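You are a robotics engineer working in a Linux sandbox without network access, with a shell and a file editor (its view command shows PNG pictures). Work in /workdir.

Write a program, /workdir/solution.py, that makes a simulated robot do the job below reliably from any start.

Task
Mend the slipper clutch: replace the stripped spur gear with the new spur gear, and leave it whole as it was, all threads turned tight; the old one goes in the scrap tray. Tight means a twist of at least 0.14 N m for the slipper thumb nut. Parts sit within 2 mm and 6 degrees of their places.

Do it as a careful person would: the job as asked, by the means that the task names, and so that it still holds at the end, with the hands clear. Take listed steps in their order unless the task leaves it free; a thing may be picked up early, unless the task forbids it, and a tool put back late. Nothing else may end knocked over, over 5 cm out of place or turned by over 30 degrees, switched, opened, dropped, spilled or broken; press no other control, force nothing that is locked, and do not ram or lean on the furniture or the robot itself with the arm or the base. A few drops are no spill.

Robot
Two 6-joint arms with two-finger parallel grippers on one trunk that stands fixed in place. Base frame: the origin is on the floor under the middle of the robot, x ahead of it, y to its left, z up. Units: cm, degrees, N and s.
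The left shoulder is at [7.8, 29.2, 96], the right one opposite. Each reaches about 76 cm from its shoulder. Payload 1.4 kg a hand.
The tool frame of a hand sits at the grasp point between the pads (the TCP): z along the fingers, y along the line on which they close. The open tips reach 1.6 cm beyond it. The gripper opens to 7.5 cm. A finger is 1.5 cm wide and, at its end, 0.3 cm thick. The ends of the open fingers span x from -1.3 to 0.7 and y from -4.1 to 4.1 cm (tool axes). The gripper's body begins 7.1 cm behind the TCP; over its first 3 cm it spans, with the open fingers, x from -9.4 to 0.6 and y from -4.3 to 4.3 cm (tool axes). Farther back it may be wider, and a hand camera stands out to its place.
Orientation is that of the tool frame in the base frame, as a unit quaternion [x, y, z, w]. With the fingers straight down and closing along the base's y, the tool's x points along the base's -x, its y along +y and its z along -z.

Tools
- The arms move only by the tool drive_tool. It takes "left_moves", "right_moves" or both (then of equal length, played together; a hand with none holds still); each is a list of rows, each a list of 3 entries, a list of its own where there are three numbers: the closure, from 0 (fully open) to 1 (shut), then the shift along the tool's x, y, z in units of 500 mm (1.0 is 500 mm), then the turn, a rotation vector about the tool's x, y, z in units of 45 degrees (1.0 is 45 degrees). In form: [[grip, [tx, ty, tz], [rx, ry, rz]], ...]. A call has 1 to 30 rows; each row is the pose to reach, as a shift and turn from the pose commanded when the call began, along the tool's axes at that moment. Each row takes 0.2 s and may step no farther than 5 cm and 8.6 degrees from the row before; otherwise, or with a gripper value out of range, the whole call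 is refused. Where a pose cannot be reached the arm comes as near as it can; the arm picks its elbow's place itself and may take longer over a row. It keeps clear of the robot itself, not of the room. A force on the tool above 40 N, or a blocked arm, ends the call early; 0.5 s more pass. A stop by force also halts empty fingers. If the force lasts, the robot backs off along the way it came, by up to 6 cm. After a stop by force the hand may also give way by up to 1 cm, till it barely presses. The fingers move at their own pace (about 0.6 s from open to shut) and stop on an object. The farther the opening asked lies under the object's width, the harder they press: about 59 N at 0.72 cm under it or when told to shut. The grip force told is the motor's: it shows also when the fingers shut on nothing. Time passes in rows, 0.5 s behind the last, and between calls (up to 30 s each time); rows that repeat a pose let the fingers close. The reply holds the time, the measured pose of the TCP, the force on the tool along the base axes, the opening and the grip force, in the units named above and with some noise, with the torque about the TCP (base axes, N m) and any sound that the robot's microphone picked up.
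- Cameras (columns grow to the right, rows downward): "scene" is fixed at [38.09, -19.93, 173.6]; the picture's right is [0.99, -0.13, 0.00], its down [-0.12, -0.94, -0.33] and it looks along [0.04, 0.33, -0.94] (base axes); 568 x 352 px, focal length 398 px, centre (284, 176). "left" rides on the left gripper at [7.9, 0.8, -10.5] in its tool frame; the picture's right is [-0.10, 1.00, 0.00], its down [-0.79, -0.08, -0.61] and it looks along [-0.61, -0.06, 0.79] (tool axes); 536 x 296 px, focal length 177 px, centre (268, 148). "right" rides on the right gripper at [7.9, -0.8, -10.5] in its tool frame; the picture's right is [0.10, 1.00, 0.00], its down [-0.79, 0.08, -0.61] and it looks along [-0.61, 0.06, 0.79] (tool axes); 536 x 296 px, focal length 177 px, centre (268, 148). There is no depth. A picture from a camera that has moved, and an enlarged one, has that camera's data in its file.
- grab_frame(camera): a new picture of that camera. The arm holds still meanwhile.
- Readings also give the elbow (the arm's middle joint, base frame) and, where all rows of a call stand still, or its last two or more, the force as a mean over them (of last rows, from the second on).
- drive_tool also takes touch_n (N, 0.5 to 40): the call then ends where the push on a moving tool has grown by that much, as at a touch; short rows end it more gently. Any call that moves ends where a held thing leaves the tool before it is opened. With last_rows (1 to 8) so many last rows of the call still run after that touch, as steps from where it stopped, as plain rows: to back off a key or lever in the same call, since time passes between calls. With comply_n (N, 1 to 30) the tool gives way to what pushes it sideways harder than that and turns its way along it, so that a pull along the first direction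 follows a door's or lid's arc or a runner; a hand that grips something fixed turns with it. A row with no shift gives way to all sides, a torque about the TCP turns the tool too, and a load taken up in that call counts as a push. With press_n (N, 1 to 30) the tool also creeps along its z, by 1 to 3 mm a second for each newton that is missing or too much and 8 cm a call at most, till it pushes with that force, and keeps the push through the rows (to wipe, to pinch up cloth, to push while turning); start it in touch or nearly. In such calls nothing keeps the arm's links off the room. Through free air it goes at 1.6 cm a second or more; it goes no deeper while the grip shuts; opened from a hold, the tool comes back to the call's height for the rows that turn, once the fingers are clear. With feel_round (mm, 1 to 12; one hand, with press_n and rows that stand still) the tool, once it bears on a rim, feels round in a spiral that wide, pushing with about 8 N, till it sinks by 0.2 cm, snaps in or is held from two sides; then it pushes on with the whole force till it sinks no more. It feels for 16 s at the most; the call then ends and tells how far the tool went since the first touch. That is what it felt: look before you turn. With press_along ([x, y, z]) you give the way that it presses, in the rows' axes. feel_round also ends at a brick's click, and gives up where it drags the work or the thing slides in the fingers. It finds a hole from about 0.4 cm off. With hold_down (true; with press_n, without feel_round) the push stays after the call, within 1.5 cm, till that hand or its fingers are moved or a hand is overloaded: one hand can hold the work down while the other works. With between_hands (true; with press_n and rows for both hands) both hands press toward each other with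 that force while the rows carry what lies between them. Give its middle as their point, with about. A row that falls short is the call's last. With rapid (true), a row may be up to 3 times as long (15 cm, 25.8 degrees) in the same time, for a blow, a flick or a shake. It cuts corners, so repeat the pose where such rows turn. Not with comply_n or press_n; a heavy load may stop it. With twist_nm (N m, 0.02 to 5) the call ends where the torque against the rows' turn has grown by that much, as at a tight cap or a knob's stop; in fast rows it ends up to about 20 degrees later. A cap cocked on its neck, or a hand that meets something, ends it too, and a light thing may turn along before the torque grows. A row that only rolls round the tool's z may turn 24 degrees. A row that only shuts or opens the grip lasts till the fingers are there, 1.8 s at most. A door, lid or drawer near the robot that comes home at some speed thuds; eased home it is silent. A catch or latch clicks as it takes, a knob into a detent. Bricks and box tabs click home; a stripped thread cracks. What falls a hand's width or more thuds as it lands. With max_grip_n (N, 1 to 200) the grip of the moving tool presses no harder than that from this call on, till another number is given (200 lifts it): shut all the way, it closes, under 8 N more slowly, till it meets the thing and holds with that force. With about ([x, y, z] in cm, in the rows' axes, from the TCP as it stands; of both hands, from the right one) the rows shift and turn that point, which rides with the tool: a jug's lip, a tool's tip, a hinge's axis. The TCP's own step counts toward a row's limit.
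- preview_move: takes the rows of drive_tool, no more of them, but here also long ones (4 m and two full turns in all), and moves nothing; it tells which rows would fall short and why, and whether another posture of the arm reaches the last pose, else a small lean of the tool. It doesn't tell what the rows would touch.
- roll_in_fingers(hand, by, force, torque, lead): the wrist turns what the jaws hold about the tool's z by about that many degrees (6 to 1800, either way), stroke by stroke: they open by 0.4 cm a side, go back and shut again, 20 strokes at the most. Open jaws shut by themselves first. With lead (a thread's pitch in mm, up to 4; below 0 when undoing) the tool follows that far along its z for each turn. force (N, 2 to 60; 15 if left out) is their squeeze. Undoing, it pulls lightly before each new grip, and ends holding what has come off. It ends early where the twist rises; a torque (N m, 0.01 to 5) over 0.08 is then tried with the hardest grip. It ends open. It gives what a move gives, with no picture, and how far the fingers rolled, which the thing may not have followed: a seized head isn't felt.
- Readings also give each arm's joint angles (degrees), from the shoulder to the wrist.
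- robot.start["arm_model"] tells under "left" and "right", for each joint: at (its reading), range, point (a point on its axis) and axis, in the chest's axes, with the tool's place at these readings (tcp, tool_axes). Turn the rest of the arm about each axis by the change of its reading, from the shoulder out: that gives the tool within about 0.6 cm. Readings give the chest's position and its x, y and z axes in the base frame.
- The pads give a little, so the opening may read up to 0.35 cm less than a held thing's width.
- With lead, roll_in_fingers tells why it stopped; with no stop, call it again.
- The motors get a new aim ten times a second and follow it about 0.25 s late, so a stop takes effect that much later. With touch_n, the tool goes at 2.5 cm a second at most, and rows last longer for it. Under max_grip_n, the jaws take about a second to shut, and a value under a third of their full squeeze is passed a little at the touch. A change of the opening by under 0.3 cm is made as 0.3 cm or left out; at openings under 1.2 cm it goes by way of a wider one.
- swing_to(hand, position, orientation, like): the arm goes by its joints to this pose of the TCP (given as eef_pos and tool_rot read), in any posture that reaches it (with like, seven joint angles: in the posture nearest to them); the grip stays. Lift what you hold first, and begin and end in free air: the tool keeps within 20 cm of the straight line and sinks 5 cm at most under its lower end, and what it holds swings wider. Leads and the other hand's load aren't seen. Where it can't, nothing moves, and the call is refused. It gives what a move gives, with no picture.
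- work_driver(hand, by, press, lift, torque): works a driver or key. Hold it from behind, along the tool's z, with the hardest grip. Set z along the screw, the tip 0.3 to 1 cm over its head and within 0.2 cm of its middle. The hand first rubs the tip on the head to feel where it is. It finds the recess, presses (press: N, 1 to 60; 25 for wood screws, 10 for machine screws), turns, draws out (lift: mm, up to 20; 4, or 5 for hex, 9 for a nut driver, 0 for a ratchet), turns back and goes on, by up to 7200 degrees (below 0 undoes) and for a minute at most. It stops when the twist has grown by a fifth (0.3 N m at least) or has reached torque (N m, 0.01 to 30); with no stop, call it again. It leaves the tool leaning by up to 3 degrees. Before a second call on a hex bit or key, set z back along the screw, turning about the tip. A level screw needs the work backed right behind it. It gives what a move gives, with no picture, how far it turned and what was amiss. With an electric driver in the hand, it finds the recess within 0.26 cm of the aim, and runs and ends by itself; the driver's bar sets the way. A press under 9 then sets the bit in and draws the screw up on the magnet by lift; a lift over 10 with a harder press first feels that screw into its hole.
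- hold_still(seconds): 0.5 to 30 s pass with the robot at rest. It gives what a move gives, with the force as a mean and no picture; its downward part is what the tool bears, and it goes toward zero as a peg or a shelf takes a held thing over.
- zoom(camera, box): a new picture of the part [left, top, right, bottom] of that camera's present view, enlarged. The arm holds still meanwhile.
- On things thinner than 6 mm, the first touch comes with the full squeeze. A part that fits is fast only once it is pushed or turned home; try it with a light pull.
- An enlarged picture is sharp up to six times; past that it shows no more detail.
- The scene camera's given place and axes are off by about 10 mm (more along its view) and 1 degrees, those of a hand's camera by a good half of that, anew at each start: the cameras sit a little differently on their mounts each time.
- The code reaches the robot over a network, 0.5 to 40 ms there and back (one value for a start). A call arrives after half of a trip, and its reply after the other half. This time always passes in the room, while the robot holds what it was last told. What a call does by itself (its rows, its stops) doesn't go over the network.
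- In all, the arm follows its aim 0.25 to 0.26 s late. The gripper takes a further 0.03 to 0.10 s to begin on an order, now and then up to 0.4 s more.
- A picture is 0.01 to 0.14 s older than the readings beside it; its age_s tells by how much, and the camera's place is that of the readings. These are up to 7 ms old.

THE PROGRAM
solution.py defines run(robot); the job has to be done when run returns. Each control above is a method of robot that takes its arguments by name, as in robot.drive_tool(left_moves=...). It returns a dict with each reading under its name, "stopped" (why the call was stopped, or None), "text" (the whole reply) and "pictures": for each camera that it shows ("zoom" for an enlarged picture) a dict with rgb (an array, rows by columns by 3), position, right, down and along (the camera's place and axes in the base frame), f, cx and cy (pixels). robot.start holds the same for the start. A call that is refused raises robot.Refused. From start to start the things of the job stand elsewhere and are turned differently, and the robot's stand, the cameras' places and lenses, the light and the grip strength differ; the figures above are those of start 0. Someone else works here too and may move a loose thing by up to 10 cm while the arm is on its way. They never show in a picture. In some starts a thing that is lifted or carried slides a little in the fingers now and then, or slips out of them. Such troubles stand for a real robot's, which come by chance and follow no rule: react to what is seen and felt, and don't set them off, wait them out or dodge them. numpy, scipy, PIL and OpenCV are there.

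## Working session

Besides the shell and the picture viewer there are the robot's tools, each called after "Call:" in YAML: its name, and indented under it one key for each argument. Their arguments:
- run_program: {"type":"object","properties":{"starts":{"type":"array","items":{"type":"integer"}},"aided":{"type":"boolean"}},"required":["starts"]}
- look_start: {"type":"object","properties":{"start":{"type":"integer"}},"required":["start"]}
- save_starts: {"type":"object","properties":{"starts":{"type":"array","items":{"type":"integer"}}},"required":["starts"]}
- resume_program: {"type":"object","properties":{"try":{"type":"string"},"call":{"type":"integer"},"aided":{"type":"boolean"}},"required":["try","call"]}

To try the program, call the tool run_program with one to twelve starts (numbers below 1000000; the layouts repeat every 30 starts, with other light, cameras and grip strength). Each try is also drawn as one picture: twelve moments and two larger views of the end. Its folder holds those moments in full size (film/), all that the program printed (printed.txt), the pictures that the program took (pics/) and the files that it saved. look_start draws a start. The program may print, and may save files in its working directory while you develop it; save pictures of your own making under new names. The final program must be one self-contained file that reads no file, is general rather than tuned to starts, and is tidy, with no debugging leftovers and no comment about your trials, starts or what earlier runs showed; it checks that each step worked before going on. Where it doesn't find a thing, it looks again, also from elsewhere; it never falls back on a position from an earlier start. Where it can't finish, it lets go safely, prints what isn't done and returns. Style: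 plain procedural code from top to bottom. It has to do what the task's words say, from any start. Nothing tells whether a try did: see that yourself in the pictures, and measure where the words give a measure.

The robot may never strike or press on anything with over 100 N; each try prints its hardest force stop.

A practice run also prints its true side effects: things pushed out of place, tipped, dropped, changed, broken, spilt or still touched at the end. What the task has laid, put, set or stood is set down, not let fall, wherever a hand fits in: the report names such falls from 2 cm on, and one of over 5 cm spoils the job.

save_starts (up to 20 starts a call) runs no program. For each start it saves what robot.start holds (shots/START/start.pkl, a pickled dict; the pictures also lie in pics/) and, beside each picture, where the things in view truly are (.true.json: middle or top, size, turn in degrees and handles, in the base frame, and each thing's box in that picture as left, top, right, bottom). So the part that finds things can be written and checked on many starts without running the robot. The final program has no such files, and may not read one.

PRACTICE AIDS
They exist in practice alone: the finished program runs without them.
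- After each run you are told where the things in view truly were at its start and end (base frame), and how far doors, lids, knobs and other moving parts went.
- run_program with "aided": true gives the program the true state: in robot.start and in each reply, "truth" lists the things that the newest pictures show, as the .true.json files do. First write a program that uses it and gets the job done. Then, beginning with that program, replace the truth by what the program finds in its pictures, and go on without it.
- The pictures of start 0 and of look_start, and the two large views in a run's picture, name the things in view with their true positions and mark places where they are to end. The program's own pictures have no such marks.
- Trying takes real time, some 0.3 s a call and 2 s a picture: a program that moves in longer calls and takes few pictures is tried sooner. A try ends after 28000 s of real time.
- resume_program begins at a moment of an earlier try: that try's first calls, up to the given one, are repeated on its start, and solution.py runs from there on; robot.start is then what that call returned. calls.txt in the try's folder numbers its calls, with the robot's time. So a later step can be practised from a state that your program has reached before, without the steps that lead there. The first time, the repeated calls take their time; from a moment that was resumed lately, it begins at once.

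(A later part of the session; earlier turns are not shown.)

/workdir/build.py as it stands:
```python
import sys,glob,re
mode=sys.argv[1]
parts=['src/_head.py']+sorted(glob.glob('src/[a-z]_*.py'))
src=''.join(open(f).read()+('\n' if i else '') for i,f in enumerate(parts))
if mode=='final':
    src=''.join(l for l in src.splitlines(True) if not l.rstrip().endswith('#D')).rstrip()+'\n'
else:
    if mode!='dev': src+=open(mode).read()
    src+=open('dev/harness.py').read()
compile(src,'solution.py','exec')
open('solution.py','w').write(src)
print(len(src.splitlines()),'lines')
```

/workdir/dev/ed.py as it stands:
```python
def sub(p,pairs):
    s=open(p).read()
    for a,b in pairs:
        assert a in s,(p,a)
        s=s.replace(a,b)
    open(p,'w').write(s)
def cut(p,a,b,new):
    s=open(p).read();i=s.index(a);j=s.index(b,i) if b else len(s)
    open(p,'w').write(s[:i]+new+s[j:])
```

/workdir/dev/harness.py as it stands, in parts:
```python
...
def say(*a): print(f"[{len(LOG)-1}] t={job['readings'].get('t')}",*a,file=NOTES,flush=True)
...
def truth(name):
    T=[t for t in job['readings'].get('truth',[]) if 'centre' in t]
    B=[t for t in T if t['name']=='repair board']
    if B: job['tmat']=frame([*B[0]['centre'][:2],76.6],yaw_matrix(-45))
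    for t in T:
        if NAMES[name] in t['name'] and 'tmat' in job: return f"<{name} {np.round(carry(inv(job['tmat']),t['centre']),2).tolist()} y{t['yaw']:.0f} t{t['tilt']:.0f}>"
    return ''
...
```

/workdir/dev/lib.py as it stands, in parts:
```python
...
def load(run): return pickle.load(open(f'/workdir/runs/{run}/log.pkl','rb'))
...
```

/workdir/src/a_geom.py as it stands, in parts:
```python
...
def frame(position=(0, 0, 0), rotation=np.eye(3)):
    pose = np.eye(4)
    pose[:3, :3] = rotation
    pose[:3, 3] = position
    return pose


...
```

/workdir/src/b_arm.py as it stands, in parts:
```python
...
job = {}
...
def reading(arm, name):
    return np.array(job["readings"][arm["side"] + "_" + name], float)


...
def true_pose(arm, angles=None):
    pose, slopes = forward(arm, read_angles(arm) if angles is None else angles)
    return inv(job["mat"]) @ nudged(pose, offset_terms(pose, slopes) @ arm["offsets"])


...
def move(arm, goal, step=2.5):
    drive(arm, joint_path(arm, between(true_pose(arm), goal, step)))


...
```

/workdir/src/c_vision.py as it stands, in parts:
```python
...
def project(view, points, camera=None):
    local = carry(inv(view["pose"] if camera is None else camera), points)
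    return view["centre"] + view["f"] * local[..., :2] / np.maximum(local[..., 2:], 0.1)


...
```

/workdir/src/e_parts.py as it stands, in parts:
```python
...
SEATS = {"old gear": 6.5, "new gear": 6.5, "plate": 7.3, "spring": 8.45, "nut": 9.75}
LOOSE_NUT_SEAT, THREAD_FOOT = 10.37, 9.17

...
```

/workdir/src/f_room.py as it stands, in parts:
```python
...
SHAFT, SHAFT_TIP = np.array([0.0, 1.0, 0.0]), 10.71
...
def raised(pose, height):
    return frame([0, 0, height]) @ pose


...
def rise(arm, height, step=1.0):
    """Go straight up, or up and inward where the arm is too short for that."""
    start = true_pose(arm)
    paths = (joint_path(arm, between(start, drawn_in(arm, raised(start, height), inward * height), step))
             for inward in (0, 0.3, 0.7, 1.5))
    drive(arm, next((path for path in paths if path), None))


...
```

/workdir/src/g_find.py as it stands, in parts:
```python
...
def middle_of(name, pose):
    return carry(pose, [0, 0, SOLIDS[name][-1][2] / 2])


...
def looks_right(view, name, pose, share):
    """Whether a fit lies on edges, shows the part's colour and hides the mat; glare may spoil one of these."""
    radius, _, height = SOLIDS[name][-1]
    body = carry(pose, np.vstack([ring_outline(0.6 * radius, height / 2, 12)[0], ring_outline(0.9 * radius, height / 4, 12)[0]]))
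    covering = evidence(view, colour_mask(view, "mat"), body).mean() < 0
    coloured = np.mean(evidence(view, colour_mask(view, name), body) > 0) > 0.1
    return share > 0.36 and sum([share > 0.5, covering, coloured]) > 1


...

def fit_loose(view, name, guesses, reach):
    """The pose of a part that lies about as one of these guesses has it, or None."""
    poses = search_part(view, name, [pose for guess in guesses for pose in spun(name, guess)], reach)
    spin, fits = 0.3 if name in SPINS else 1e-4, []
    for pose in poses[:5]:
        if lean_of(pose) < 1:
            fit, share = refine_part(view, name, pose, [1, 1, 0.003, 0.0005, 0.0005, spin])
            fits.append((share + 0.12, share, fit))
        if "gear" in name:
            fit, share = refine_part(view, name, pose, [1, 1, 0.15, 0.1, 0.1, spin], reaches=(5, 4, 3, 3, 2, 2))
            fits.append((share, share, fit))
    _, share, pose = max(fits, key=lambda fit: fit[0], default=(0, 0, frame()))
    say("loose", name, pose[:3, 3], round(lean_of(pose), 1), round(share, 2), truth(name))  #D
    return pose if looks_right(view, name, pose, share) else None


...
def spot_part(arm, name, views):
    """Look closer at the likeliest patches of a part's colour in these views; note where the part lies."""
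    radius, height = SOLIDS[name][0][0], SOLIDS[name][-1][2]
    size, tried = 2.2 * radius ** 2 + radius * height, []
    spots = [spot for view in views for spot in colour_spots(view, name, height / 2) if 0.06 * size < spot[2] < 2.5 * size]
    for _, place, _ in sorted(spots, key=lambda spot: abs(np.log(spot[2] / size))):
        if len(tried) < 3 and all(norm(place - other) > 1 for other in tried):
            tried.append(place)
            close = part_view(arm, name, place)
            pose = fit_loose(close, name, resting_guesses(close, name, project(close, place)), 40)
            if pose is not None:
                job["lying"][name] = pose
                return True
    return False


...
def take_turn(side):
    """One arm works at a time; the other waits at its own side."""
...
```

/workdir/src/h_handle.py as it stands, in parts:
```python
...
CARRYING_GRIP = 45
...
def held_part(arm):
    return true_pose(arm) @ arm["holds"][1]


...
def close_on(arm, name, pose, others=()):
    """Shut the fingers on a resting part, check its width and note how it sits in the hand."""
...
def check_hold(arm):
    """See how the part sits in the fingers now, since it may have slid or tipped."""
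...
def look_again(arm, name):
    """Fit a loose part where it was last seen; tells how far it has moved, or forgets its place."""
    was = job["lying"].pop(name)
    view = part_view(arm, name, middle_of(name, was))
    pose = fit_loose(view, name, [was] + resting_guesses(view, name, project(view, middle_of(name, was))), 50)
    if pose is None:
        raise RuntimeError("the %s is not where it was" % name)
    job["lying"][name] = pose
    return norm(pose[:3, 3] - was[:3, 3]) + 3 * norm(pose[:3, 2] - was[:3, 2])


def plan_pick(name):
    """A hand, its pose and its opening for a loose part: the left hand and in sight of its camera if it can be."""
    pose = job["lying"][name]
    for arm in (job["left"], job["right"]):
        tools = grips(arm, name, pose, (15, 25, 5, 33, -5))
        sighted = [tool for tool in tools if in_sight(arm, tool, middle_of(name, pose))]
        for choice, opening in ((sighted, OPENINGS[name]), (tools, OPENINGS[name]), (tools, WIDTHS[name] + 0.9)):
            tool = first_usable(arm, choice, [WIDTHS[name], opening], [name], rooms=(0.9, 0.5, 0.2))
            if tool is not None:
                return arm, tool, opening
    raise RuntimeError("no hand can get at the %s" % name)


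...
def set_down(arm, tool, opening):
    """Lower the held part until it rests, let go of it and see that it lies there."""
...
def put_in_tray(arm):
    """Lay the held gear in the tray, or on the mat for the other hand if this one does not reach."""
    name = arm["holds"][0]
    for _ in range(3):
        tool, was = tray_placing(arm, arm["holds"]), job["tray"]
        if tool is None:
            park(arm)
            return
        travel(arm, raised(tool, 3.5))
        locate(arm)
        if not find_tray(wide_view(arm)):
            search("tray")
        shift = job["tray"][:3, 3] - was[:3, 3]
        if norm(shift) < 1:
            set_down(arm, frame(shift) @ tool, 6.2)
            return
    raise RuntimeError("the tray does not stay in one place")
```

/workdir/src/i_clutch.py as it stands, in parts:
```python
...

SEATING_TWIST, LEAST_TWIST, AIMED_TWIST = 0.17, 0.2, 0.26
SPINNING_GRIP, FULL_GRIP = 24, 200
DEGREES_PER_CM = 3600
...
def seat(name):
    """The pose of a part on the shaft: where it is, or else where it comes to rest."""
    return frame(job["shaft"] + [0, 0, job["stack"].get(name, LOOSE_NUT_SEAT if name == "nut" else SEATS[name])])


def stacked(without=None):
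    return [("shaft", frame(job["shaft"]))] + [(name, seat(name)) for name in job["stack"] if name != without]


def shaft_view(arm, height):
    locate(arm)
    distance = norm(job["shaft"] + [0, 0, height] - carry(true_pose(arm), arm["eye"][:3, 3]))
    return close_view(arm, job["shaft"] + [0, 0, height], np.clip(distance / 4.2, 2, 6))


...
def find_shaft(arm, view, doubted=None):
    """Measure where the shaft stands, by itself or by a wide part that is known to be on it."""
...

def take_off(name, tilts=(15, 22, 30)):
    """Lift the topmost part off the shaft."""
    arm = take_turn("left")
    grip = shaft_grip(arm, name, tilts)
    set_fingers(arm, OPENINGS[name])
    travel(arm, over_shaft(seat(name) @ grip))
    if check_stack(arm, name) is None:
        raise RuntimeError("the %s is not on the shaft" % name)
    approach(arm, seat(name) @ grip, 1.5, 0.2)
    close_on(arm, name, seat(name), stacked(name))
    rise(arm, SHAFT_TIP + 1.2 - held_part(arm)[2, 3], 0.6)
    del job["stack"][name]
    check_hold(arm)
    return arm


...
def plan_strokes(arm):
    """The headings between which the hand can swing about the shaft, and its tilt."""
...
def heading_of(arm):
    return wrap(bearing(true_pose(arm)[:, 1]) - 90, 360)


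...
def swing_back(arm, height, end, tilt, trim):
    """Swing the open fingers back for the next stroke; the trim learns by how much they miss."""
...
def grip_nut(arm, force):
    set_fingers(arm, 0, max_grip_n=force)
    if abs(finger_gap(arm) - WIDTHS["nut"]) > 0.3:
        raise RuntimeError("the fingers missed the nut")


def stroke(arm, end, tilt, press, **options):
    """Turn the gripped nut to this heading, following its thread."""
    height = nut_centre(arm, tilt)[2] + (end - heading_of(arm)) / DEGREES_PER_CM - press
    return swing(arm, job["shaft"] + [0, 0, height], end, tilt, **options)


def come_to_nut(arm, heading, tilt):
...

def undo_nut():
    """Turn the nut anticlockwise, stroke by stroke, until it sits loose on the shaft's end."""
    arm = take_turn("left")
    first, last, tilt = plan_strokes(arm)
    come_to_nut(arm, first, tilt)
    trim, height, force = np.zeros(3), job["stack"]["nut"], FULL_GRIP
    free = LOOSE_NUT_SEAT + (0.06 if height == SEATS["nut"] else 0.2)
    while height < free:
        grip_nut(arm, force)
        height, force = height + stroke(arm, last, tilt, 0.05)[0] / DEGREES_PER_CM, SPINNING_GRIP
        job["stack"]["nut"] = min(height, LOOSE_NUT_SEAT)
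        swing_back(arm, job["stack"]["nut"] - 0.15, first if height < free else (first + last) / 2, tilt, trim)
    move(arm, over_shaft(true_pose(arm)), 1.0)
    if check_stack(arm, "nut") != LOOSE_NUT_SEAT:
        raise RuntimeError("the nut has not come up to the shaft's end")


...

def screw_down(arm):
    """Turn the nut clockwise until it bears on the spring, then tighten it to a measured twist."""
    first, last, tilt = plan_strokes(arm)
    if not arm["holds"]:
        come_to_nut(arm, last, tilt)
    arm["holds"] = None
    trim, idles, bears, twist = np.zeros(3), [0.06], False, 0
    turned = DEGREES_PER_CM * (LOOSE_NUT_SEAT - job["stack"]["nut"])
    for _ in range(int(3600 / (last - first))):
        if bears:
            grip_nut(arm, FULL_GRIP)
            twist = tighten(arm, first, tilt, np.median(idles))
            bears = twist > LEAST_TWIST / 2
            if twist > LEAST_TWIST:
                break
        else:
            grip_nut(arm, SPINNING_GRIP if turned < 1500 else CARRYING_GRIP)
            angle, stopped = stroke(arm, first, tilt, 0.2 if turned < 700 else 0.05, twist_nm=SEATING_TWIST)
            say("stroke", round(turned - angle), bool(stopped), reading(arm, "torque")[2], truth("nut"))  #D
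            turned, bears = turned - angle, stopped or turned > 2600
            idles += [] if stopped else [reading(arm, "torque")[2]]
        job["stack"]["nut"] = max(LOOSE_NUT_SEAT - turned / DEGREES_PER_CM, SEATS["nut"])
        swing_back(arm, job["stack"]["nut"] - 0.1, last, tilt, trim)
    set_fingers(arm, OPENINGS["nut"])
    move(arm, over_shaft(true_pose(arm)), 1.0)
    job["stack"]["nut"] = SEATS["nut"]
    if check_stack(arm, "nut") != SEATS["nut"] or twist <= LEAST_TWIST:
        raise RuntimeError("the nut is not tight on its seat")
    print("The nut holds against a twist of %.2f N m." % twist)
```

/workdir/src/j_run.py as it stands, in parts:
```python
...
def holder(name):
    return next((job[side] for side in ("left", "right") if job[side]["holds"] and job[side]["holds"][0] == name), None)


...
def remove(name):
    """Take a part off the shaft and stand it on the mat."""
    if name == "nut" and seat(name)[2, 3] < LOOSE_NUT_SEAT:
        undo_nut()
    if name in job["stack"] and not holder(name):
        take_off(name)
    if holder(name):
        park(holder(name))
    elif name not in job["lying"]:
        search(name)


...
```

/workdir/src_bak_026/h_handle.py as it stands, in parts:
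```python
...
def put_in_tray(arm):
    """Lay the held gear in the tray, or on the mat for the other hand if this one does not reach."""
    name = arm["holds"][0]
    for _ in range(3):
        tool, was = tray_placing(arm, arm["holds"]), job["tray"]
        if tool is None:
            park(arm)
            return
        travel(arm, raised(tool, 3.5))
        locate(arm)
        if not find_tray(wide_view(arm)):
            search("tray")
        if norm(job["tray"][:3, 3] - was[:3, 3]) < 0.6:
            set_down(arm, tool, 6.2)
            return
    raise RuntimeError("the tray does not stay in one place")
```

```bash
cd /workdir && cat > /tmp/e1.py <<'E'
import sys; sys.path.insert(0,'dev')
from ed import *
sub('src/g_find.py',[
('def fit_loose(view, name, guesses, reach):\n    """The pose of a part that lies about as one of these guesses has it, or None."""',
 'def fit_loose(view, name, guesses, reach, least):\n    """The pose of a part that lies about as one of these guesses has it and shows enough of its outline, or None."""'),
('return pose if looks_right(view, name, pose, share) else None','return pose if share > least and looks_right(view, name, pose, share) else None'),
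('return share > 0.36 and sum([share > 0.5, covering, coloured]) > 1','return sum([share > 0.5, covering, coloured]) > 1'),
('project(close, place)), 40)','project(close, place)), 40, 0.48)')])
sub('src/h_handle.py',[
('project(view, middle_of(name, was))), 50)','project(view, middle_of(name, was))), 50, 0.4)'),
('''    raise RuntimeError("no hand can get at the %s" % name)''','''    del job["lying"][name]
    raise RuntimeError("no hand can get at the %s" % name)'''),
('''        shift = job["tray"][:3, 3] - was[:3, 3]
        if norm(shift) < 1:
            set_down(arm, frame(shift) @ tool, 6.2)
''','''        if norm(job["tray"][:3, 3] - was[:3, 3]) < 0.6:
            set_down(arm, tool, 6.2)
''')])
cut('src/i_clutch.py','def undo_nut():','def screw_down(arm):','''def comes_off(arm):
    """Pull lightly at the held nut. Tells whether it rises and leaves the plate behind; if not, lets it down again."""
    find_shaft(arm, shaft_view(arm, 8.8))
    start, place = true_pose(arm), job["shaft"]
    move(arm, raised(start, 0.8), 0.4)
    find_shaft(arm, shaft_view(arm, 8.8))
    risen, dragged = true_pose(arm)[2, 3] - start[2, 3], norm(job["shaft"] - place)
    say("pull", round(risen, 2), round(dragged, 2), reading(arm, "wrist_force"), truth("nut"), truth("trans"))  #D
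    if risen > 0.3 and dragged < risen / 2:
        return True
    job["shaft"] = place
    move(arm, raised(start, -0.15), 0.4)
    return False


def undo_nut():
    """Turn the nut anticlockwise, stroke by stroke. Near the thread's end it is let go only while it does not come off."""
    arm = take_turn("left")
    first, last, tilt = plan_strokes(arm)
    come_to_nut(arm, first, tilt)
    trim, force = np.zeros(3), FULL_GRIP
    while job["stack"]["nut"] < LAST_THREAD - 0.003:
        grip_nut(arm, force)
        end = min(last, first + (LAST_THREAD - job["stack"]["nut"]) * DEGREES_PER_CM)
        job["stack"]["nut"] += stroke(arm, end, tilt, 0.05)[0] / DEGREES_PER_CM
        force = SPINNING_GRIP
        swing_back(arm, job["stack"]["nut"] - 0.15, first, tilt, trim)
    for _ in range(12):
        close_on(arm, "nut", seat("nut"), stacked("nut"))
        job["stack"]["nut"] = min(job["stack"]["nut"] + stroke(arm, last, tilt, 0.05)[0] / DEGREES_PER_CM, LOOSE_NUT_SEAT)
        if comes_off(arm):
            lift_off(arm)
            return
        arm["holds"] = None
        swing_back(arm, job["stack"]["nut"] - 0.15, first, tilt, trim)
    raise RuntimeError("the nut does not come off")


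def tighten(arm, end, tilt, idle):
    """Turn the gripped nut on in small steps while its twist grows. Returns the highest twist that was felt."""
    twists, highest = [0.0] * 4, 0.0
    while highest < AIMED_TWIST and np.mean(twists[-4:]) > highest - 0.1 and heading_of(arm) > end + 4 and len(twists) < 50:
        stroke(arm, heading_of(arm) - 4, tilt, 0.05)
        twists.append(reading(arm, "torque")[2] - idle)
        highest = max(highest, np.mean(twists[-4:]))
    say("tighten", round(idle, 2), np.array(twists[4:]), truth("nut"), truth("trans"))  #D
    return highest


''')
sub('src/i_clutch.py',[
('SEATING_TWIST, LEAST_TWIST, AIMED_TWIST = 0.17, 0.2, 0.26','SEATING_TWIST, LEAST_TWIST, AIMED_TWIST = 0.17, 0.19, 0.24'),
('''def take_off(name, tilts=(15, 22, 30)):''','''def lift_off(arm):
    """Draw the held part up over the shaft's end."""
    name = arm["holds"][0]
    rise(arm, SHAFT_TIP + 1.2 - held_part(arm)[2, 3], 0.6)
    del job["stack"][name]
    check_hold(arm)


def take_off(name, tilts=(15, 22, 30)):'''),
('''    rise(arm, SHAFT_TIP + 1.2 - held_part(arm)[2, 3], 0.6)
    del job["stack"][name]
    check_hold(arm)
    return arm
''','''    lift_off(arm)
''')])
sub('src/e_parts.py',[('LOOSE_NUT_SEAT, THREAD_FOOT = 10.37, 9.17','LOOSE_NUT_SEAT, LAST_THREAD, THREAD_FOOT = 10.37, 10.341, 9.17')])
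sub('src/j_run.py',[('''    if name == "nut" and seat(name)[2, 3] < LOOSE_NUT_SEAT:
        undo_nut()
    if name in job["stack"] and not holder(name):
        take_off(name)
''','''    if name in job["stack"] and not holder(name):
        undo_nut() if name == "nut" else take_off(name)
''')])
E
python3 /tmp/e1.py && grep -n "take_off" src/*.py
```

```text
src/i_clutch.py:86:def take_off(name, tilts=(15, 22, 30)):
src/j_run.py:21:        undo_nut() if name == "nut" else take_off(name)
src/j_run.py:35:            take_off(name, (tilts + [30])[:1] + [22, 15])
src/j_run.py:46:        take_off(name)
```

```bash
cd /workdir && cat > /tmp/e2.py <<'E'
import sys; sys.path.insert(0,'dev')
from ed import *
sub('src/i_clutch.py',[
('''        close_on(arm, "nut", seat("nut"), stacked("nut"))
        job["stack"]["nut"] = min(job["stack"]["nut"] + stroke(arm, last, tilt, 0.05)[0] / DEGREES_PER_CM, LOOSE_NUT_SEAT)
''','''        grip_nut(arm, CARRYING_GRIP)
        job["stack"]["nut"] = min(job["stack"]["nut"] + stroke(arm, last, tilt, 0.05)[0] / DEGREES_PER_CM, LOOSE_NUT_SEAT)
        close_on(arm, "nut", seat("nut"), stacked("nut"))
''')])
sub('src/j_run.py',[('''    if name in job["stack"] and not holder(name):
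        undo_nut() if name == "nut" else take_off(name)
''','''    if name in job["stack"] and not holder(name):
        if name == "nut":
            undo_nut()
        else:
            take_off(name)
''')])
E
python3 /tmp/e2.py && cat > dev/exp_pull.py <<'E'
LAST_THREAD=10.341-300/3600
STEPS=STEPS[:2]
E
python3 build.py dev/exp_pull.py
```

```text
1920 lines
```

Call:
run_program:
  starts: [21,3]
  aided: true

```text
start 21: the program ran to its end; ended at 248 s after 123 calls; force stops 0; side effects: none; picture: runs/032_start21/film.png
truly, at the start (base frame, cm): inner slipper plate middle [52.1, 20.3, 82.7], turned -45.0 degrees; new spur gear middle [53.5, 4.2, 77.0], turned 149.0 degrees; outer slipper plate middle [52.1, 20.3, 84.5], turned -45.0 degrees; slipper thumb nut middle [52.1, 20.3, 86.9], turned -45.0 degrees; stripped spur gear middle [52.1, 20.3, 83.5], turned -45.0 degrees; scrap tray top [64.1, 11.1, 77.0], turned -45.0 degrees; transmission middle [50.4, 22.0, 81.9], turned -45.0 degrees; repair board middle [51.4, 19.6, 76.2], turned -45.0 degrees; scrap tray middle [64.1, 11.1, 77.8], turned -45.0 degrees
truly, at the end (base frame, cm): inner slipper plate middle [52.2, 20.3, 82.7], turned -45.0 degrees; new spur gear middle [53.5, 4.2, 77.0], turned 149.0 degrees; outer slipper plate middle [52.1, 20.3, 84.5], turned -45.0 degrees; slipper spring middle [52.1, 20.3, 85.8], turned -45.0 degrees; slipper thumb nut middle [41.1, 19.1, 77.1], turned -19.0 degrees; stripped spur gear middle [52.2, 20.3, 83.5], turned -45.0 degrees; scrap tray top [64.1, 11.1, 77.0], turned -45.0 degrees; transmission middle [50.4, 22.0, 82.0], turned -45.0 degrees; repair board middle [51.4, 19.6, 76.2], turned -45.0 degrees

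start 3: the program ran to its end; ended at 232 s after 122 calls; force stops 0; side effects: none; picture: runs/032_start3/film.png
truly, at the start (base frame, cm): new spur gear middle [31.5, 10.0, 77.0], turned -51.0 degrees; outer slipper plate middle [41.5, 16.8, 84.5], turned -45.0 degrees; slipper thumb nut middle [41.5, 16.8, 86.9], turned -45.0 degrees; stripped spur gear middle [41.5, 16.8, 83.5], turned -45.0 degrees; scrap tray top [53.5, 7.6, 77.0], turned -45.0 degrees; transmission middle [39.8, 18.5, 81.9], turned -45.0 degrees; repair board middle [40.8, 16.1, 76.2], turned -45.0 degrees; slipper leaflet middle [62.9, 37.4, 88.3], turned -52.0 degrees; scrap tray middle [53.5, 7.6, 77.8], turned -45.0 degrees
truly, at the end (base frame, cm): inner slipper plate middle [41.5, 16.8, 82.7], turned -45.0 degrees; new spur gear middle [31.5, 10.0, 77.0], turned -50.0 degrees; outer slipper plate middle [41.5, 16.8, 84.5], turned -45.0 degrees; slipper spring middle [41.5, 16.8, 85.7], turned -45.0 degrees; slipper thumb nut middle [46.4, 23.1, 77.1], turned -26.0 degrees; stripped spur gear middle [41.5, 16.8, 83.5], turned -45.0 degrees; scrap tray top [53.5, 7.6, 77.0], turned -45.0 degrees; transmission middle [39.8, 18.5, 81.9], turned -45.0 degrees; repair board middle [40.8, 16.1, 76.2], turned -45.0 degrees; slipper leaflet middle [62.9, 37.4, 88.3], turned -52.0 degrees; scrap tray middle [53.5, 7.6, 77.8], turned -45.0 degrees
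```

```bash
cd /workdir && for r in runs/032_*; do tail -32 $r/notes.txt | grep -vE "locate|on shaft" | cut -c1-200; echo; done
```

```text
[76] t=195.7 closed nut 1.91 <nut [0.07, 1.06, 10.9] y131 t0>
[78] t=195.7 grip fit [-0.048  0.16   0.   ] 0.9195402298850575
[83] t=197.7 pull 0.48 0.34 [ 2.2 -0.2 -3.7] <nut [0.14, 0.99, 11.4] y131 t1> <trans [-2.26, 0.99, 5.8] y-45 t1>
[86] t=205.4 back [-0.062 -0.049 -0.103] <nut [-0.0, 0.99, 10.9] y131 t0> <trans [-2.4, 0.99, 5.3] y-45 t0>
[89] t=212.3 closed nut 1.91 <nut [-0.0, 0.99, 10.9] y-83 t0>
[91] t=212.3 grip fit [ 0.003 -0.026  0.   ] 0.9550561797752809
[96] t=214.2 pull 0.17 0.13 [-8.4  2.2 -7.7] <nut [-0.0, 0.99, 11.1] y-83 t0> <trans [-2.4, 0.99, 5.5] y-45 t0>
[99] t=221.5 back [-0.086 -0.054  0.095] <nut [-0.0, 0.99, 10.9] y-83 t0> <trans [-2.4, 0.99, 5.4] y-45 t0>
[102] t=228.4 closed nut 1.91 <nut [-0.0, 0.99, 11.1] y62 t0>
[104] t=228.4 grip fit [-0.019  0.098  0.   ] 0.7471264367816092
[109] t=230.3 pull 1.01 0.0 [ 2.5  1.  -2. ] <nut [0.21, 1.06, 12.1] y62 t0> <trans [-2.4, 0.99, 5.4] y-45 t0>
[111] t=231.5 hold nut [-0.034 -0.     1.836] slid 0.014 tipped 0.5 0.99 [ 0.118  1.419 12.054] <nut [0.28, 1.13, 12.8] y62 t1>
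[115] t=238.0 hold nut [-0.034 -0.     1.836] slid 0.227 tipped 0.4 0.96 [-6.919 -7.544  2.382] <nut [-7.0, -7.57, 2.7] y-19 t0>
[116] t=240.4 down nut [-7.047 -7.489  0.096] [-7.  -7.5  0. ] <nut [-6.93, -7.64, 0.6] y-19 t0>
[121] t=243.6 loose nut [-6.976 -7.586 -0.   ] 0.0 0.83 <nut [-6.93, -7.64, 0.5] y-19 t0>

[76] t=181.6 closed nut 1.92 <nut [0.07, 0.92, 10.9] y113 t0>
[78] t=181.6 grip fit [-0.002  0.035  0.   ] 0.9213483146067416
[83] t=183.4 pull 0.04 0.03 [ 2.8 -2.  -4.2] <nut [0.14, 0.99, 10.9] y114 t0> <trans [-2.33, 0.92, 5.4] y-45 t0>
[86] t=190.1 back [-0.015 -0.044 -0.015] <nut [-0.0, 0.99, 10.9] y114 t0> <trans [-2.4, 0.99, 5.3] y-45 t0>
[89] t=196.9 closed nut 1.92 <nut [-0.0, 0.99, 10.9] y-101 t0>
[91] t=196.9 grip fit [-0.014 -0.061  0.   ] 0.9325842696629213
[96] t=198.7 pull 0.29 0.21 [-2.8  1.4 -5.9] <nut [-0.0, 0.99, 11.2] y-101 t0> <trans [-2.4, 0.99, 5.6] y-45 t0>
[99] t=205.8 back [ 0.043 -0.005  0.039] <nut [-0.0, 0.99, 10.9] y-101 t0> <trans [-2.4, 0.99, 5.3] y-45 t0>
[102] t=212.6 closed nut 1.92 <nut [-0.0, 0.99, 10.9] y43 t0>
[104] t=212.6 grip fit [-0.01  -0.055  0.   ] 0.9887640449438202
[109] t=214.3 pull 0.59 0.0 [ 0.7  0.5 -2.1] <nut [-0.07, 0.92, 11.5] y43 t1> <trans [-2.4, 0.99, 5.3] y-45 t0>
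[111] t=215.8 hold nut [-0.039  0.     1.789] slid 0.012 tipped 0.5 1.0 [-0.163  1.036 11.925] <nut [-0.07, 0.92, 12.5] y43 t1>
[115] t=222.4 hold nut [-0.039  0.     1.789] slid 0.3 tipped 0.2 0.96 [-0.856  9.03   2.367] <nut [-0.92, 8.98, 2.5] y-26 t1>
[116] t=224.6 down nut [-0.909  9.114  0.086] [-1.  9.  0.] <nut [-0.92, 8.98, 0.6] y-26 t1>
[121] t=227.9 loose nut [-1.019  8.942  0.   ] 0.0 0.8 <nut [-0.99, 8.91, 0.5] y-26 t0>
```

```bash
cd /workdir && cat > /tmp/q.py <<'E'
import pickle,sys
L=pickle.load(open(sys.argv[1]+'/log.pkl','rb'))
for i in range(int(sys.argv[2]),int(sys.argv[3])):
    n,k,r=L[i]
    T=[t for t in r.get('truth',[]) if 'thumb' in t['name'] and 'centre' in t]
    print(i,n,{a:(len(b) if 'moves' in a else b) for a,b in k.items() if a not in('camera','box')},r.get('t'),r.get('left_gripper_width'),r.get('left_gripper_force'),r.get('left_eef_pos'),T[0]['centre'] if T else '')
E
python3 /tmp/q.py runs/032_start3 100 118; for r in runs/027_* runs/031_*; do awk '/ hold /{for(i=1;i<=NF;i++){if($i=="slid")s=$(i+1)} if(s>0.1)print FILENAME,$0}' $r/notes.txt | cut -c1-170; done
```

```text
100 drive_tool {'left_moves': 1, 'max_grip_n': 45} 207.1 1.92 43.0 [41.38, 16.9, 89.11] [41.5, 16.8, 87.5]
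101 drive_tool {'left_moves': 21} 211.8 1.92 43.3 [41.36, 15.61, 89.21] [41.5, 16.8, 87.5]
102 drive_tool {'left_moves': 1, 'max_grip_n': 45} 212.6 1.92 43.5 [41.36, 15.61, 89.21] [41.5, 16.8, 87.5]
103 zoom {} None None None None [41.5, 16.8, 87.5]
104 zoom {} None None None None [41.5, 16.8, 87.5]
105 zoom {} None None None None [41.5, 16.8, 87.5]
106 zoom {} None None None None [41.5, 16.8, 87.5]
107 drive_tool {'left_moves': 5} 214.3 1.92 43.2 [41.31, 15.71, 89.94] [41.4, 16.8, 88.1]
108 zoom {} None None None None [41.4, 16.8, 88.1]
109 zoom {} None None None None [41.4, 16.8, 88.1]
110 drive_tool {'left_moves': 4} 215.8 1.92 42.7 [41.29, 15.79, 90.9] [41.4, 16.8, 89.1]
111 zoom {} None None None None [41.4, 16.8, 89.1]
112 preview_move {'left_moves': 2} None None None None [41.4, 16.8, 89.1]
113 drive_tool {'left_moves': 25} 222.4 1.9 42.2 [46.04, 22.77, 81.08] [46.5, 23.1, 79.1]
114 zoom {} None None None None [46.5, 23.1, 79.1]
115 zoom {} None None None None [46.5, 23.1, 79.1]
116 drive_tool {'left_moves': 8} 224.6 1.9 41.6 [46.09, 22.84, 79.16] [46.5, 23.1, 77.2]
117 drive_tool {'left_moves': 1} 225.4 1.9 42.4 [45.96, 22.71, 79.29] [46.4, 23.1, 77.2]
runs/027_start14/notes.txt [199] t=354.0 hold new gear [0.236 0.    2.067] slid 0.155 tipped 1.7 0.9 [  8.086 -12.845   2.577] <new gear [8.13, -13.36, 2.9] y75 t36>
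runs/031_start17/notes.txt [221] t=380.7 hold new gear [ 0.236 -0.     2.194] slid 0.108 tipped 0.1 0.9 [ 12.141 -13.077   2.345] <new gear [12.3, -13.58, 2.6] y41 t32>
runs/031_start21/notes.txt [406] t=569.8 hold plate [0.257 0.    2.08 ] slid 0.197 tipped 0.4 0.78 [-0.127  1.07  13.492] <plate [-0.14, 0.99, 13.8] y-51 t1>
runs/031_start6/notes.txt [114] t=250.5 hold nut [0.06  0.    2.025] slid 0.197 tipped 1.0 0.78 [ 0.034  1.095 11.781] <nut [-0.0, 1.13, 12.1] y37 t1>
```

```bash
cd /workdir && sed -i 's/if risen > 0.3 and dragged < risen \/ 2:/if risen > 0.25 and dragged < 0.4 * risen:/' src/i_clutch.py && python3 build.py dev
```

```text
1918 lines
```

Call:
run_program:
  starts: [30,31,32,33,34,38,39,43,48,51,52,55]
  aided: true

```text
start 30: the program ran to its end; ended at 698 s after 388 calls; force stops 0; side effects: none; picture: runs/033_start30/film.png
truly, at the start (base frame, cm): inner slipper plate middle [45.0, 13.2, 82.7], turned -45.0 degrees; new spur gear middle [44.3, -4.8, 77.0], turned -91.0 degrees; outer slipper plate middle [45.0, 13.2, 84.5], turned -45.0 degrees; slipper thumb nut middle [45.0, 13.2, 86.9], turned -45.0 degrees; stripped spur gear middle [45.0, 13.2, 83.5], turned -45.0 degrees; scrap tray top [57.1, 4.0, 77.0], turned -45.0 degrees; transmission middle [43.3, 14.9, 81.9], turned -45.0 degrees; repair board middle [44.3, 12.5, 76.2], turned -45.0 degrees; scrap tray middle [57.1, 4.0, 77.8], turned -45.0 degrees; slipper leaflet middle [65.8, 34.5, 88.3], turned -56.0 degrees
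truly, at the end (base frame, cm): new spur gear middle [45.1, 13.2, 83.5], turned -73.0 degrees; outer slipper plate middle [45.1, 13.2, 84.5], turned -50.0 degrees; slipper spring middle [45.0, 13.2, 85.7], turned -45.0 degrees; slipper thumb nut middle [45.0, 13.2, 86.9], turned -62.0 degrees; stripped spur gear middle [56.8, 4.1, 77.4], turned -35.0 degrees; scrap tray top [57.1, 4.0, 77.0], turned -45.0 degrees; transmission middle [43.3, 15.0, 81.9], turned -45.0 degrees; repair board middle [44.3, 12.5, 76.2], turned -45.0 degrees
The nut holds against a twist of 0.25 N m.

start 31: the program ran to its end; ended at 684 s after 392 calls; force stops 0; side effects: none; picture: runs/033_start31/film.png
truly, at the start (base frame, cm): new spur gear middle [52.2, -4.9, 77.0], turned 128.0 degrees; outer slipper plate middle [48.6, 9.7, 84.5], turned -45.0 degrees; slipper thumb nut middle [48.6, 9.7, 86.9], turned -45.0 degrees; stripped spur gear middle [48.6, 9.7, 83.5], turned -45.0 degrees; scrap tray top [60.6, 0.5, 77.0], turned -45.0 degrees; transmission middle [46.9, 11.4, 81.9], turned -45.0 degrees; repair board middle [47.9, 9.0, 76.2], turned -45.0 degrees; scrap tray middle [60.6, 0.5, 77.8], turned -45.0 degrees; slipper leaflet middle [68.5, 27.7, 88.3], turned -54.0 degrees
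truly, at the end (base frame, cm): new spur gear middle [48.6, 9.7, 83.5], turned 87.0 degrees; outer slipper plate middle [48.5, 9.7, 84.5], turned -44.0 degrees; slipper spring middle [48.5, 9.8, 85.7], turned -51.0 degrees; slipper thumb nut middle [48.5, 9.7, 86.9], turned -46.0 degrees; stripped spur gear middle [60.4, 0.4, 77.4], turned -15.0 degrees; scrap tray top [60.6, 0.5, 77.0], turned -45.0 degrees; transmission middle [46.8, 11.4, 81.9], turned -45.0 degrees; repair board middle [47.9, 9.0, 76.2], turned -45.0 degrees
The nut holds against a twist of 0.27 N m.

start 32: the program ran to its end; ended at 711 s after 404 calls; force stops 0; side effects: none; picture: runs/033_start32/film.png
truly, at the start (base frame, cm): new spur gear middle [47.9, 12.0, 77.0], turned 145.0 degrees; outer slipper plate middle [52.1, 20.3, 84.5], turned -45.0 degrees; slipper thumb nut middle [52.1, 20.3, 86.9], turned -45.0 degrees; stripped spur gear middle [52.1, 20.3, 83.5], turned -45.0 degrees; scrap tray top [64.1, 11.1, 77.0], turned -45.0 degrees; transmission middle [50.4, 22.0, 81.9], turned -45.0 degrees; repair board middle [51.4, 19.6, 76.2], turned -45.0 degrees
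truly, at the end (base frame, cm): new spur gear middle [52.1, 20.3, 83.5], turned 159.0 degrees; outer slipper plate middle [52.1, 20.3, 84.5], turned -52.0 degrees; slipper spring middle [52.1, 20.3, 85.7], turned -52.0 degrees; slipper thumb nut middle [52.1, 20.3, 86.9], turned -54.0 degrees; stripped spur gear middle [63.8, 11.3, 77.4], turned -31.0 degrees; scrap tray top [64.1, 11.1, 77.0], turned -45.0 degrees; transmission middle [50.4, 22.0, 81.9], turned -45.0 degrees; repair board middle [51.4, 19.6, 76.2], turned -45.0 degrees
The nut holds against a twist of 0.26 N m.

start 33: the program ran to its end; ended at 639 s after 373 calls; force stops 0; side effects: none; picture: runs/033_start33/film.png
truly, at the start (base frame, cm): inner slipper plate middle [41.5, 16.8, 82.7], turned -45.0 degrees; new spur gear middle [31.5, 10.0, 77.0], turned -51.0 degrees; outer slipper plate middle [41.5, 16.8, 84.5], turned -45.0 degrees; slipper thumb nut middle [41.5, 16.8, 86.9], turned -45.0 degrees; stripped spur gear middle [41.5, 16.8, 83.5], turned -45.0 degrees; scrap tray top [53.5, 7.6, 77.0], turned -45.0 degrees; transmission middle [39.8, 18.5, 81.9], turned -45.0 degrees; repair board middle [40.8, 16.1, 76.2], turned -45.0 degrees; scrap tray middle [53.5, 7.6, 77.8], turned -45.0 degrees; slipper leaflet middle [62.9, 37.4, 88.3], turned -52.0 degrees
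truly, at the end (base frame, cm): inner slipper plate middle [41.6, 16.8, 82.7], turned -47.0 degrees; new spur gear middle [41.6, 16.8, 83.5], turned -45.0 degrees; outer slipper plate middle [41.5, 16.8, 84.5], turned -47.0 degrees; slipper spring middle [41.5, 16.8, 85.7], turned -42.0 degrees; slipper thumb nut middle [41.5, 16.8, 86.9], turned -25.0 degrees; stripped spur gear middle [53.3, 7.7, 77.4], turned 35.0 degrees; scrap tray top [53.5, 7.6, 77.0], turned -45.0 degrees; transmission middle [39.8, 18.5, 81.9], turned -45.0 degrees; repair board middle [40.8, 16.1, 76.2], turned -45.0 degrees; slipper leaflet middle [62.9, 37.4, 88.3], turned -52.0 degrees
The nut holds against a twist of 0.27 N m.

start 34: the program ran to its end; ended at 721 s after 438 calls; force stops 0; side effects: none; picture: runs/033_start34/film.png
truly, at the start (base frame, cm): inner slipper plate middle [48.6, 16.8, 82.7], turned -45.0 degrees; new spur gear middle [56.6, 21.8, 77.0], turned 108.0 degrees; outer slipper plate middle [48.6, 16.8, 84.5], turned -45.0 degrees; slipper thumb nut middle [48.6, 16.8, 86.9], turned -45.0 degrees; stripped spur gear middle [48.6, 16.8, 83.5], turned -45.0 degrees; scrap tray top [60.6, 7.6, 77.0], turned -45.0 degrees; transmission middle [46.9, 18.5, 81.9], turned -45.0 degrees; repair board middle [47.9, 16.1, 76.2], turned -45.0 degrees; scrap tray middle [60.6, 7.6, 77.8], turned -45.0 degrees
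truly, at the end (base frame, cm): inner slipper plate middle [48.6, 16.8, 82.7], turned -48.0 degrees; new spur gear middle [48.6, 16.8, 83.5], turned 126.0 degrees; outer slipper plate middle [48.6, 16.8, 84.5], turned -48.0 degrees; slipper spring middle [48.6, 16.8, 85.7], turned -43.0 degrees; slipper thumb nut middle [48.6, 16.8, 86.9], turned -52.0 degrees; stripped spur gear middle [60.3, 7.6, 77.4], turned -32.0 degrees; scrap tray top [60.6, 7.6, 77.0], turned -45.0 degrees; transmission middle [46.9, 18.5, 81.9], turned -45.0 degrees; repair board middle [47.9, 16.1, 76.2], turned -45.0 degrees
Setback: the nut is not where it was
The nut holds against a twist of 0.26 N m.

start 38: the program ran to its end; ended at 763 s after 463 calls; force stops 0; side effects: none; picture: runs/033_start38/film.png
truly, at the start (base frame, cm): inner slipper plate middle [52.1, 13.2, 82.7], turned -45.0 degrees; new spur gear middle [46.0, -0.7, 76.9], turned -140.0 degrees; outer slipper plate middle [52.1, 13.2, 84.5], turned -45.0 degrees; slipper thumb nut middle [52.1, 13.2, 86.9], turned -45.0 degrees; stripped spur gear middle [52.1, 13.2, 83.5], turned -45.0 degrees; scrap tray top [64.1, 4.0, 77.0], turned -45.0 degrees; transmission middle [50.4, 14.9, 81.9], turned -45.0 degrees; repair board middle [51.4, 12.5, 76.2], turned -45.0 degrees; scrap tray middle [64.1, 4.0, 77.8], turned -45.0 degrees
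truly, at the end (base frame, cm): inner slipper plate middle [52.2, 13.2, 82.7], turned -45.0 degrees; new spur gear middle [52.2, 13.2, 83.5], turned -128.0 degrees; outer slipper plate middle [52.2, 13.2, 84.5], turned -49.0 degrees; slipper spring middle [52.2, 13.2, 85.7], turned -43.0 degrees; slipper thumb nut middle [52.2, 13.2, 86.9], turned 152.0 degrees; stripped spur gear middle [64.1, 4.0, 77.4], turned -15.0 degrees; scrap tray top [64.1, 4.0, 77.0], turned -45.0 degrees; transmission middle [50.5, 14.9, 81.9], turned -45.0 degrees; repair board middle [51.4, 12.5, 76.2], turned -45.0 degrees
Setback: the fingers missed the new gear
Setback: the nut is not where it was
The nut holds against a twist of 0.24 N m.

start 39: the program ran to its end; ended at 660 s after 372 calls; force stops 0; side effects: none; picture: runs/033_start39/film.png
truly, at the start (base frame, cm): inner slipper plate middle [41.5, 16.8, 82.7], turned -45.0 degrees; new spur gear middle [42.1, 0.1, 77.0], turned -108.0 degrees; outer slipper plate middle [41.5, 16.8, 84.5], turned -45.0 degrees; slipper thumb nut middle [41.5, 16.8, 86.9], turned -45.0 degrees; stripped spur gear middle [41.5, 16.8, 83.5], turned -45.0 degrees; scrap tray top [53.5, 7.6, 77.0], turned -45.0 degrees; transmission middle [39.8, 18.5, 81.9], turned -45.0 degrees; repair board middle [40.8, 16.1, 76.2], turned -45.0 degrees; slipper leaflet middle [60.6, 38.4, 88.3], turned -39.0 degrees; scrap tray middle [53.5, 7.6, 77.8], turned -45.0 degrees
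truly, at the end (base frame, cm): inner slipper plate middle [41.5, 16.8, 82.7], turned -46.0 degrees; new spur gear middle [41.5, 16.8, 83.5], turned -84.0 degrees; outer slipper plate middle [41.5, 16.8, 84.5], turned -49.0 degrees; slipper spring middle [41.5, 16.7, 85.7], turned -62.0 degrees; slipper thumb nut middle [41.5, 16.8, 86.9], turned -53.0 degrees; stripped spur gear middle [53.3, 7.6, 77.4], turned -35.0 degrees; scrap tray top [53.5, 7.6, 77.0], turned -45.0 degrees; transmission middle [39.8, 18.5, 81.9], turned -45.0 degrees; repair board middle [40.8, 16.0, 76.2], turned -45.0 degrees; slipper leaflet middle [60.6, 38.4, 88.3], turned -39.0 degrees
The nut holds against a twist of 0.29 N m.

start 43: the program ran to its end; ended at 673 s after 392 calls; force stops 0; side effects: none; picture: runs/033_start43/film.png
truly, at the start (base frame, cm): new spur gear middle [35.2, -2.4, 77.0], turned -140.0 degrees; outer slipper plate middle [38.0, 13.2, 84.5], turned -45.0 degrees; slipper thumb nut middle [38.0, 13.2, 86.9], turned -45.0 degrees; stripped spur gear middle [38.0, 13.2, 83.5], turned -45.0 degrees; scrap tray top [50.0, 4.0, 77.0], turned -45.0 degrees; transmission middle [36.3, 14.9, 81.9], turned -45.0 degrees; repair board middle [37.3, 12.5, 76.2], turned -45.0 degrees; slipper leaflet middle [55.7, 40.3, 88.3], turned -49.0 degrees; scrap tray middle [50.0, 4.0, 77.8], turned -45.0 degrees
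truly, at the end (base frame, cm): new spur gear middle [38.0, 13.2, 83.5], turned -122.0 degrees; outer slipper plate middle [38.0, 13.2, 84.5], turned -47.0 degrees; slipper spring middle [37.9, 13.2, 85.7], turned -52.0 degrees; slipper thumb nut middle [38.0, 13.2, 86.9], turned -67.0 degrees; stripped spur gear middle [50.2, 3.8, 77.4], turned -25.0 degrees; scrap tray top [50.0, 4.0, 77.0], turned -45.0 degrees; transmission middle [36.3, 15.0, 81.9], turned -45.0 degrees; repair board middle [37.3, 12.5, 76.2], turned -45.0 degrees; slipper leaflet middle [55.7, 40.3, 88.3], turned -49.0 degrees; scrap tray middle [50.0, 4.0, 77.8], turned -45.0 degrees
The nut holds against a twist of 0.25 N m.

start 48: the program ran to its end; ended at 747 s after 414 calls; force stops 0; side effects: none; picture: runs/033_start48/film.png
truly, at the start (base frame, cm): new spur gear middle [50.1, 6.2, 77.0], turned -173.0 degrees; outer slipper plate middle [45.0, -0.9, 84.5], turned -45.0 degrees; slipper thumb nut middle [45.0, -0.9, 86.9], turned -45.0 degrees; stripped spur gear middle [45.0, -0.9, 83.5], turned -45.0 degrees; scrap tray top [49.1, -18.0, 77.0], turned 125.0 degrees; transmission middle [43.3, 0.8, 81.9], turned -45.0 degrees; repair board middle [44.3, -1.6, 76.2], turned -45.0 degrees; scrap tray middle [49.1, -18.0, 77.8], turned 125.0 degrees; slipper leaflet middle [66.0, 23.8, 88.3], turned -44.0 degrees
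truly, at the end (base frame, cm): new spur gear middle [45.1, -0.9, 83.5], turned 176.0 degrees; outer slipper plate middle [45.1, -0.9, 84.5], turned -46.0 degrees; slipper spring middle [45.1, -0.9, 85.7], turned -53.0 degrees; slipper thumb nut middle [45.1, -0.9, 86.9], turned -32.0 degrees; stripped spur gear middle [48.8, -17.8, 77.4], turned -55.0 degrees; scrap tray top [49.1, -18.0, 77.0], turned 125.0 degrees; transmission middle [43.4, 0.8, 81.9], turned -45.0 degrees
The nut holds against a twist of 0.27 N m.

start 51: the program ran to its end; ended at 908 s after 624 calls; force stops 0; side effects: none; picture: runs/033_start51/film.png
truly, at the start (base frame, cm): new spur gear middle [53.5, 4.2, 77.0], turned 149.0 degrees; outer slipper plate middle [52.1, 20.3, 84.5], turned -45.0 degrees; slipper thumb nut middle [52.1, 20.3, 86.9], turned -45.0 degrees; stripped spur gear middle [52.1, 20.3, 83.5], turned -45.0 degrees; scrap tray top [64.1, 11.1, 77.0], turned -45.0 degrees; transmission middle [50.4, 22.0, 81.9], turned -45.0 degrees; repair board middle [51.4, 19.6, 76.2], turned -45.0 degrees
truly, at the end (base frame, cm): new spur gear middle [52.2, 20.3, 83.5], turned 159.0 degrees; outer slipper plate middle [52.2, 20.3, 84.5], turned -48.0 degrees; slipper spring middle [52.2, 20.3, 85.7], turned -37.0 degrees; slipper thumb nut middle [52.2, 20.3, 86.9], turned -55.0 degrees; stripped spur gear middle [64.0, 11.0, 77.4], turned -35.0 degrees; scrap tray top [64.2, 11.1, 77.0], turned -45.0 degrees; transmission middle [50.5, 22.0, 81.9], turned -45.0 degrees; repair board middle [51.4, 19.6, 76.2], turned -45.0 degrees
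Setback: the new gear does not go on the shaft
Setback: the spring is not on its seat
The nut holds against a twist of 0.25 N m.

start 52: the program ran to its end; ended at 709 s after 426 calls; force stops 0; side effects: none; picture: runs/033_start52/film.png
truly, at the start (base frame, cm): new spur gear middle [34.0, 13.6, 77.0], turned -123.0 degrees; outer slipper plate middle [45.0, 20.3, 84.5], turned -45.0 degrees; slipper thumb nut middle [45.0, 20.3, 86.9], turned -45.0 degrees; stripped spur gear middle [45.0, 20.3, 83.5], turned -45.0 degrees; scrap tray top [47.9, 2.1, 77.0], turned 47.0 degrees; transmission middle [43.3, 22.0, 81.9], turned -45.0 degrees; repair board middle [44.3, 19.6, 76.2], turned -45.0 degrees; scrap tray middle [47.9, 2.1, 77.8], turned 47.0 degrees; slipper leaflet middle [60.8, 42.3, 88.3], turned -36.0 degrees
truly, at the end (base frame, cm): new spur gear middle [45.1, 20.3, 83.5], turned -106.0 degrees; outer slipper plate middle [45.1, 20.3, 84.5], turned -50.0 degrees; slipper spring middle [45.1, 20.2, 85.7], turned -59.0 degrees; slipper thumb nut middle [45.1, 20.3, 86.9], turned -59.0 degrees; stripped spur gear middle [47.7, 2.2, 77.4], turned -65.0 degrees; scrap tray top [47.9, 2.1, 77.0], turned 47.0 degrees; transmission middle [43.4, 22.0, 81.9], turned -45.0 degrees; repair board middle [44.3, 19.6, 76.2], turned -45.0 degrees; slipper leaflet middle [60.8, 42.3, 88.3], turned -36.0 degrees
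The nut holds against a twist of 0.28 N m.

start 55: the program ran to its end; ended at 688 s after 378 calls; force stops 0; side effects: none; picture: runs/033_start55/film.png
truly, at the start (base frame, cm): inner slipper plate middle [52.1, 13.2, 82.7], turned -45.0 degrees; new spur gear middle [45.1, 3.9, 77.0], turned 14.0 degrees; outer slipper plate middle [52.1, 13.2, 84.5], turned -45.0 degrees; slipper thumb nut middle [52.1, 13.2, 86.9], turned -45.0 degrees; stripped spur gear middle [52.1, 13.2, 83.5], turned -45.0 degrees; scrap tray top [59.6, -1.9, 77.0], turned 135.0 degrees; transmission middle [50.4, 14.9, 81.9], turned -45.0 degrees; repair board middle [51.4, 12.5, 76.2], turned -45.0 degrees; scrap tray middle [59.6, -1.9, 77.8], turned 135.0 degrees; slipper leaflet middle [71.3, 37.8, 88.3], turned -31.0 degrees
truly, at the end (base frame, cm): inner slipper plate middle [52.1, 13.2, 82.7], turned -48.0 degrees; new spur gear middle [52.1, 13.2, 83.5], turned 42.0 degrees; outer slipper plate middle [52.1, 13.2, 84.5], turned -49.0 degrees; slipper spring middle [52.1, 13.2, 85.7], turned -40.0 degrees; slipper thumb nut middle [52.1, 13.2, 86.9], turned -56.0 degrees; stripped spur gear middle [58.8, -1.3, 77.4], turned -71.0 degrees; scrap tray top [59.6, -1.9, 77.0], turned 135.0 degrees; transmission middle [50.4, 15.0, 81.9], turned -45.0 degrees; repair board middle [51.4, 12.5, 76.2], turned -45.0 degrees
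The nut holds against a twist of 0.28 N m.
```

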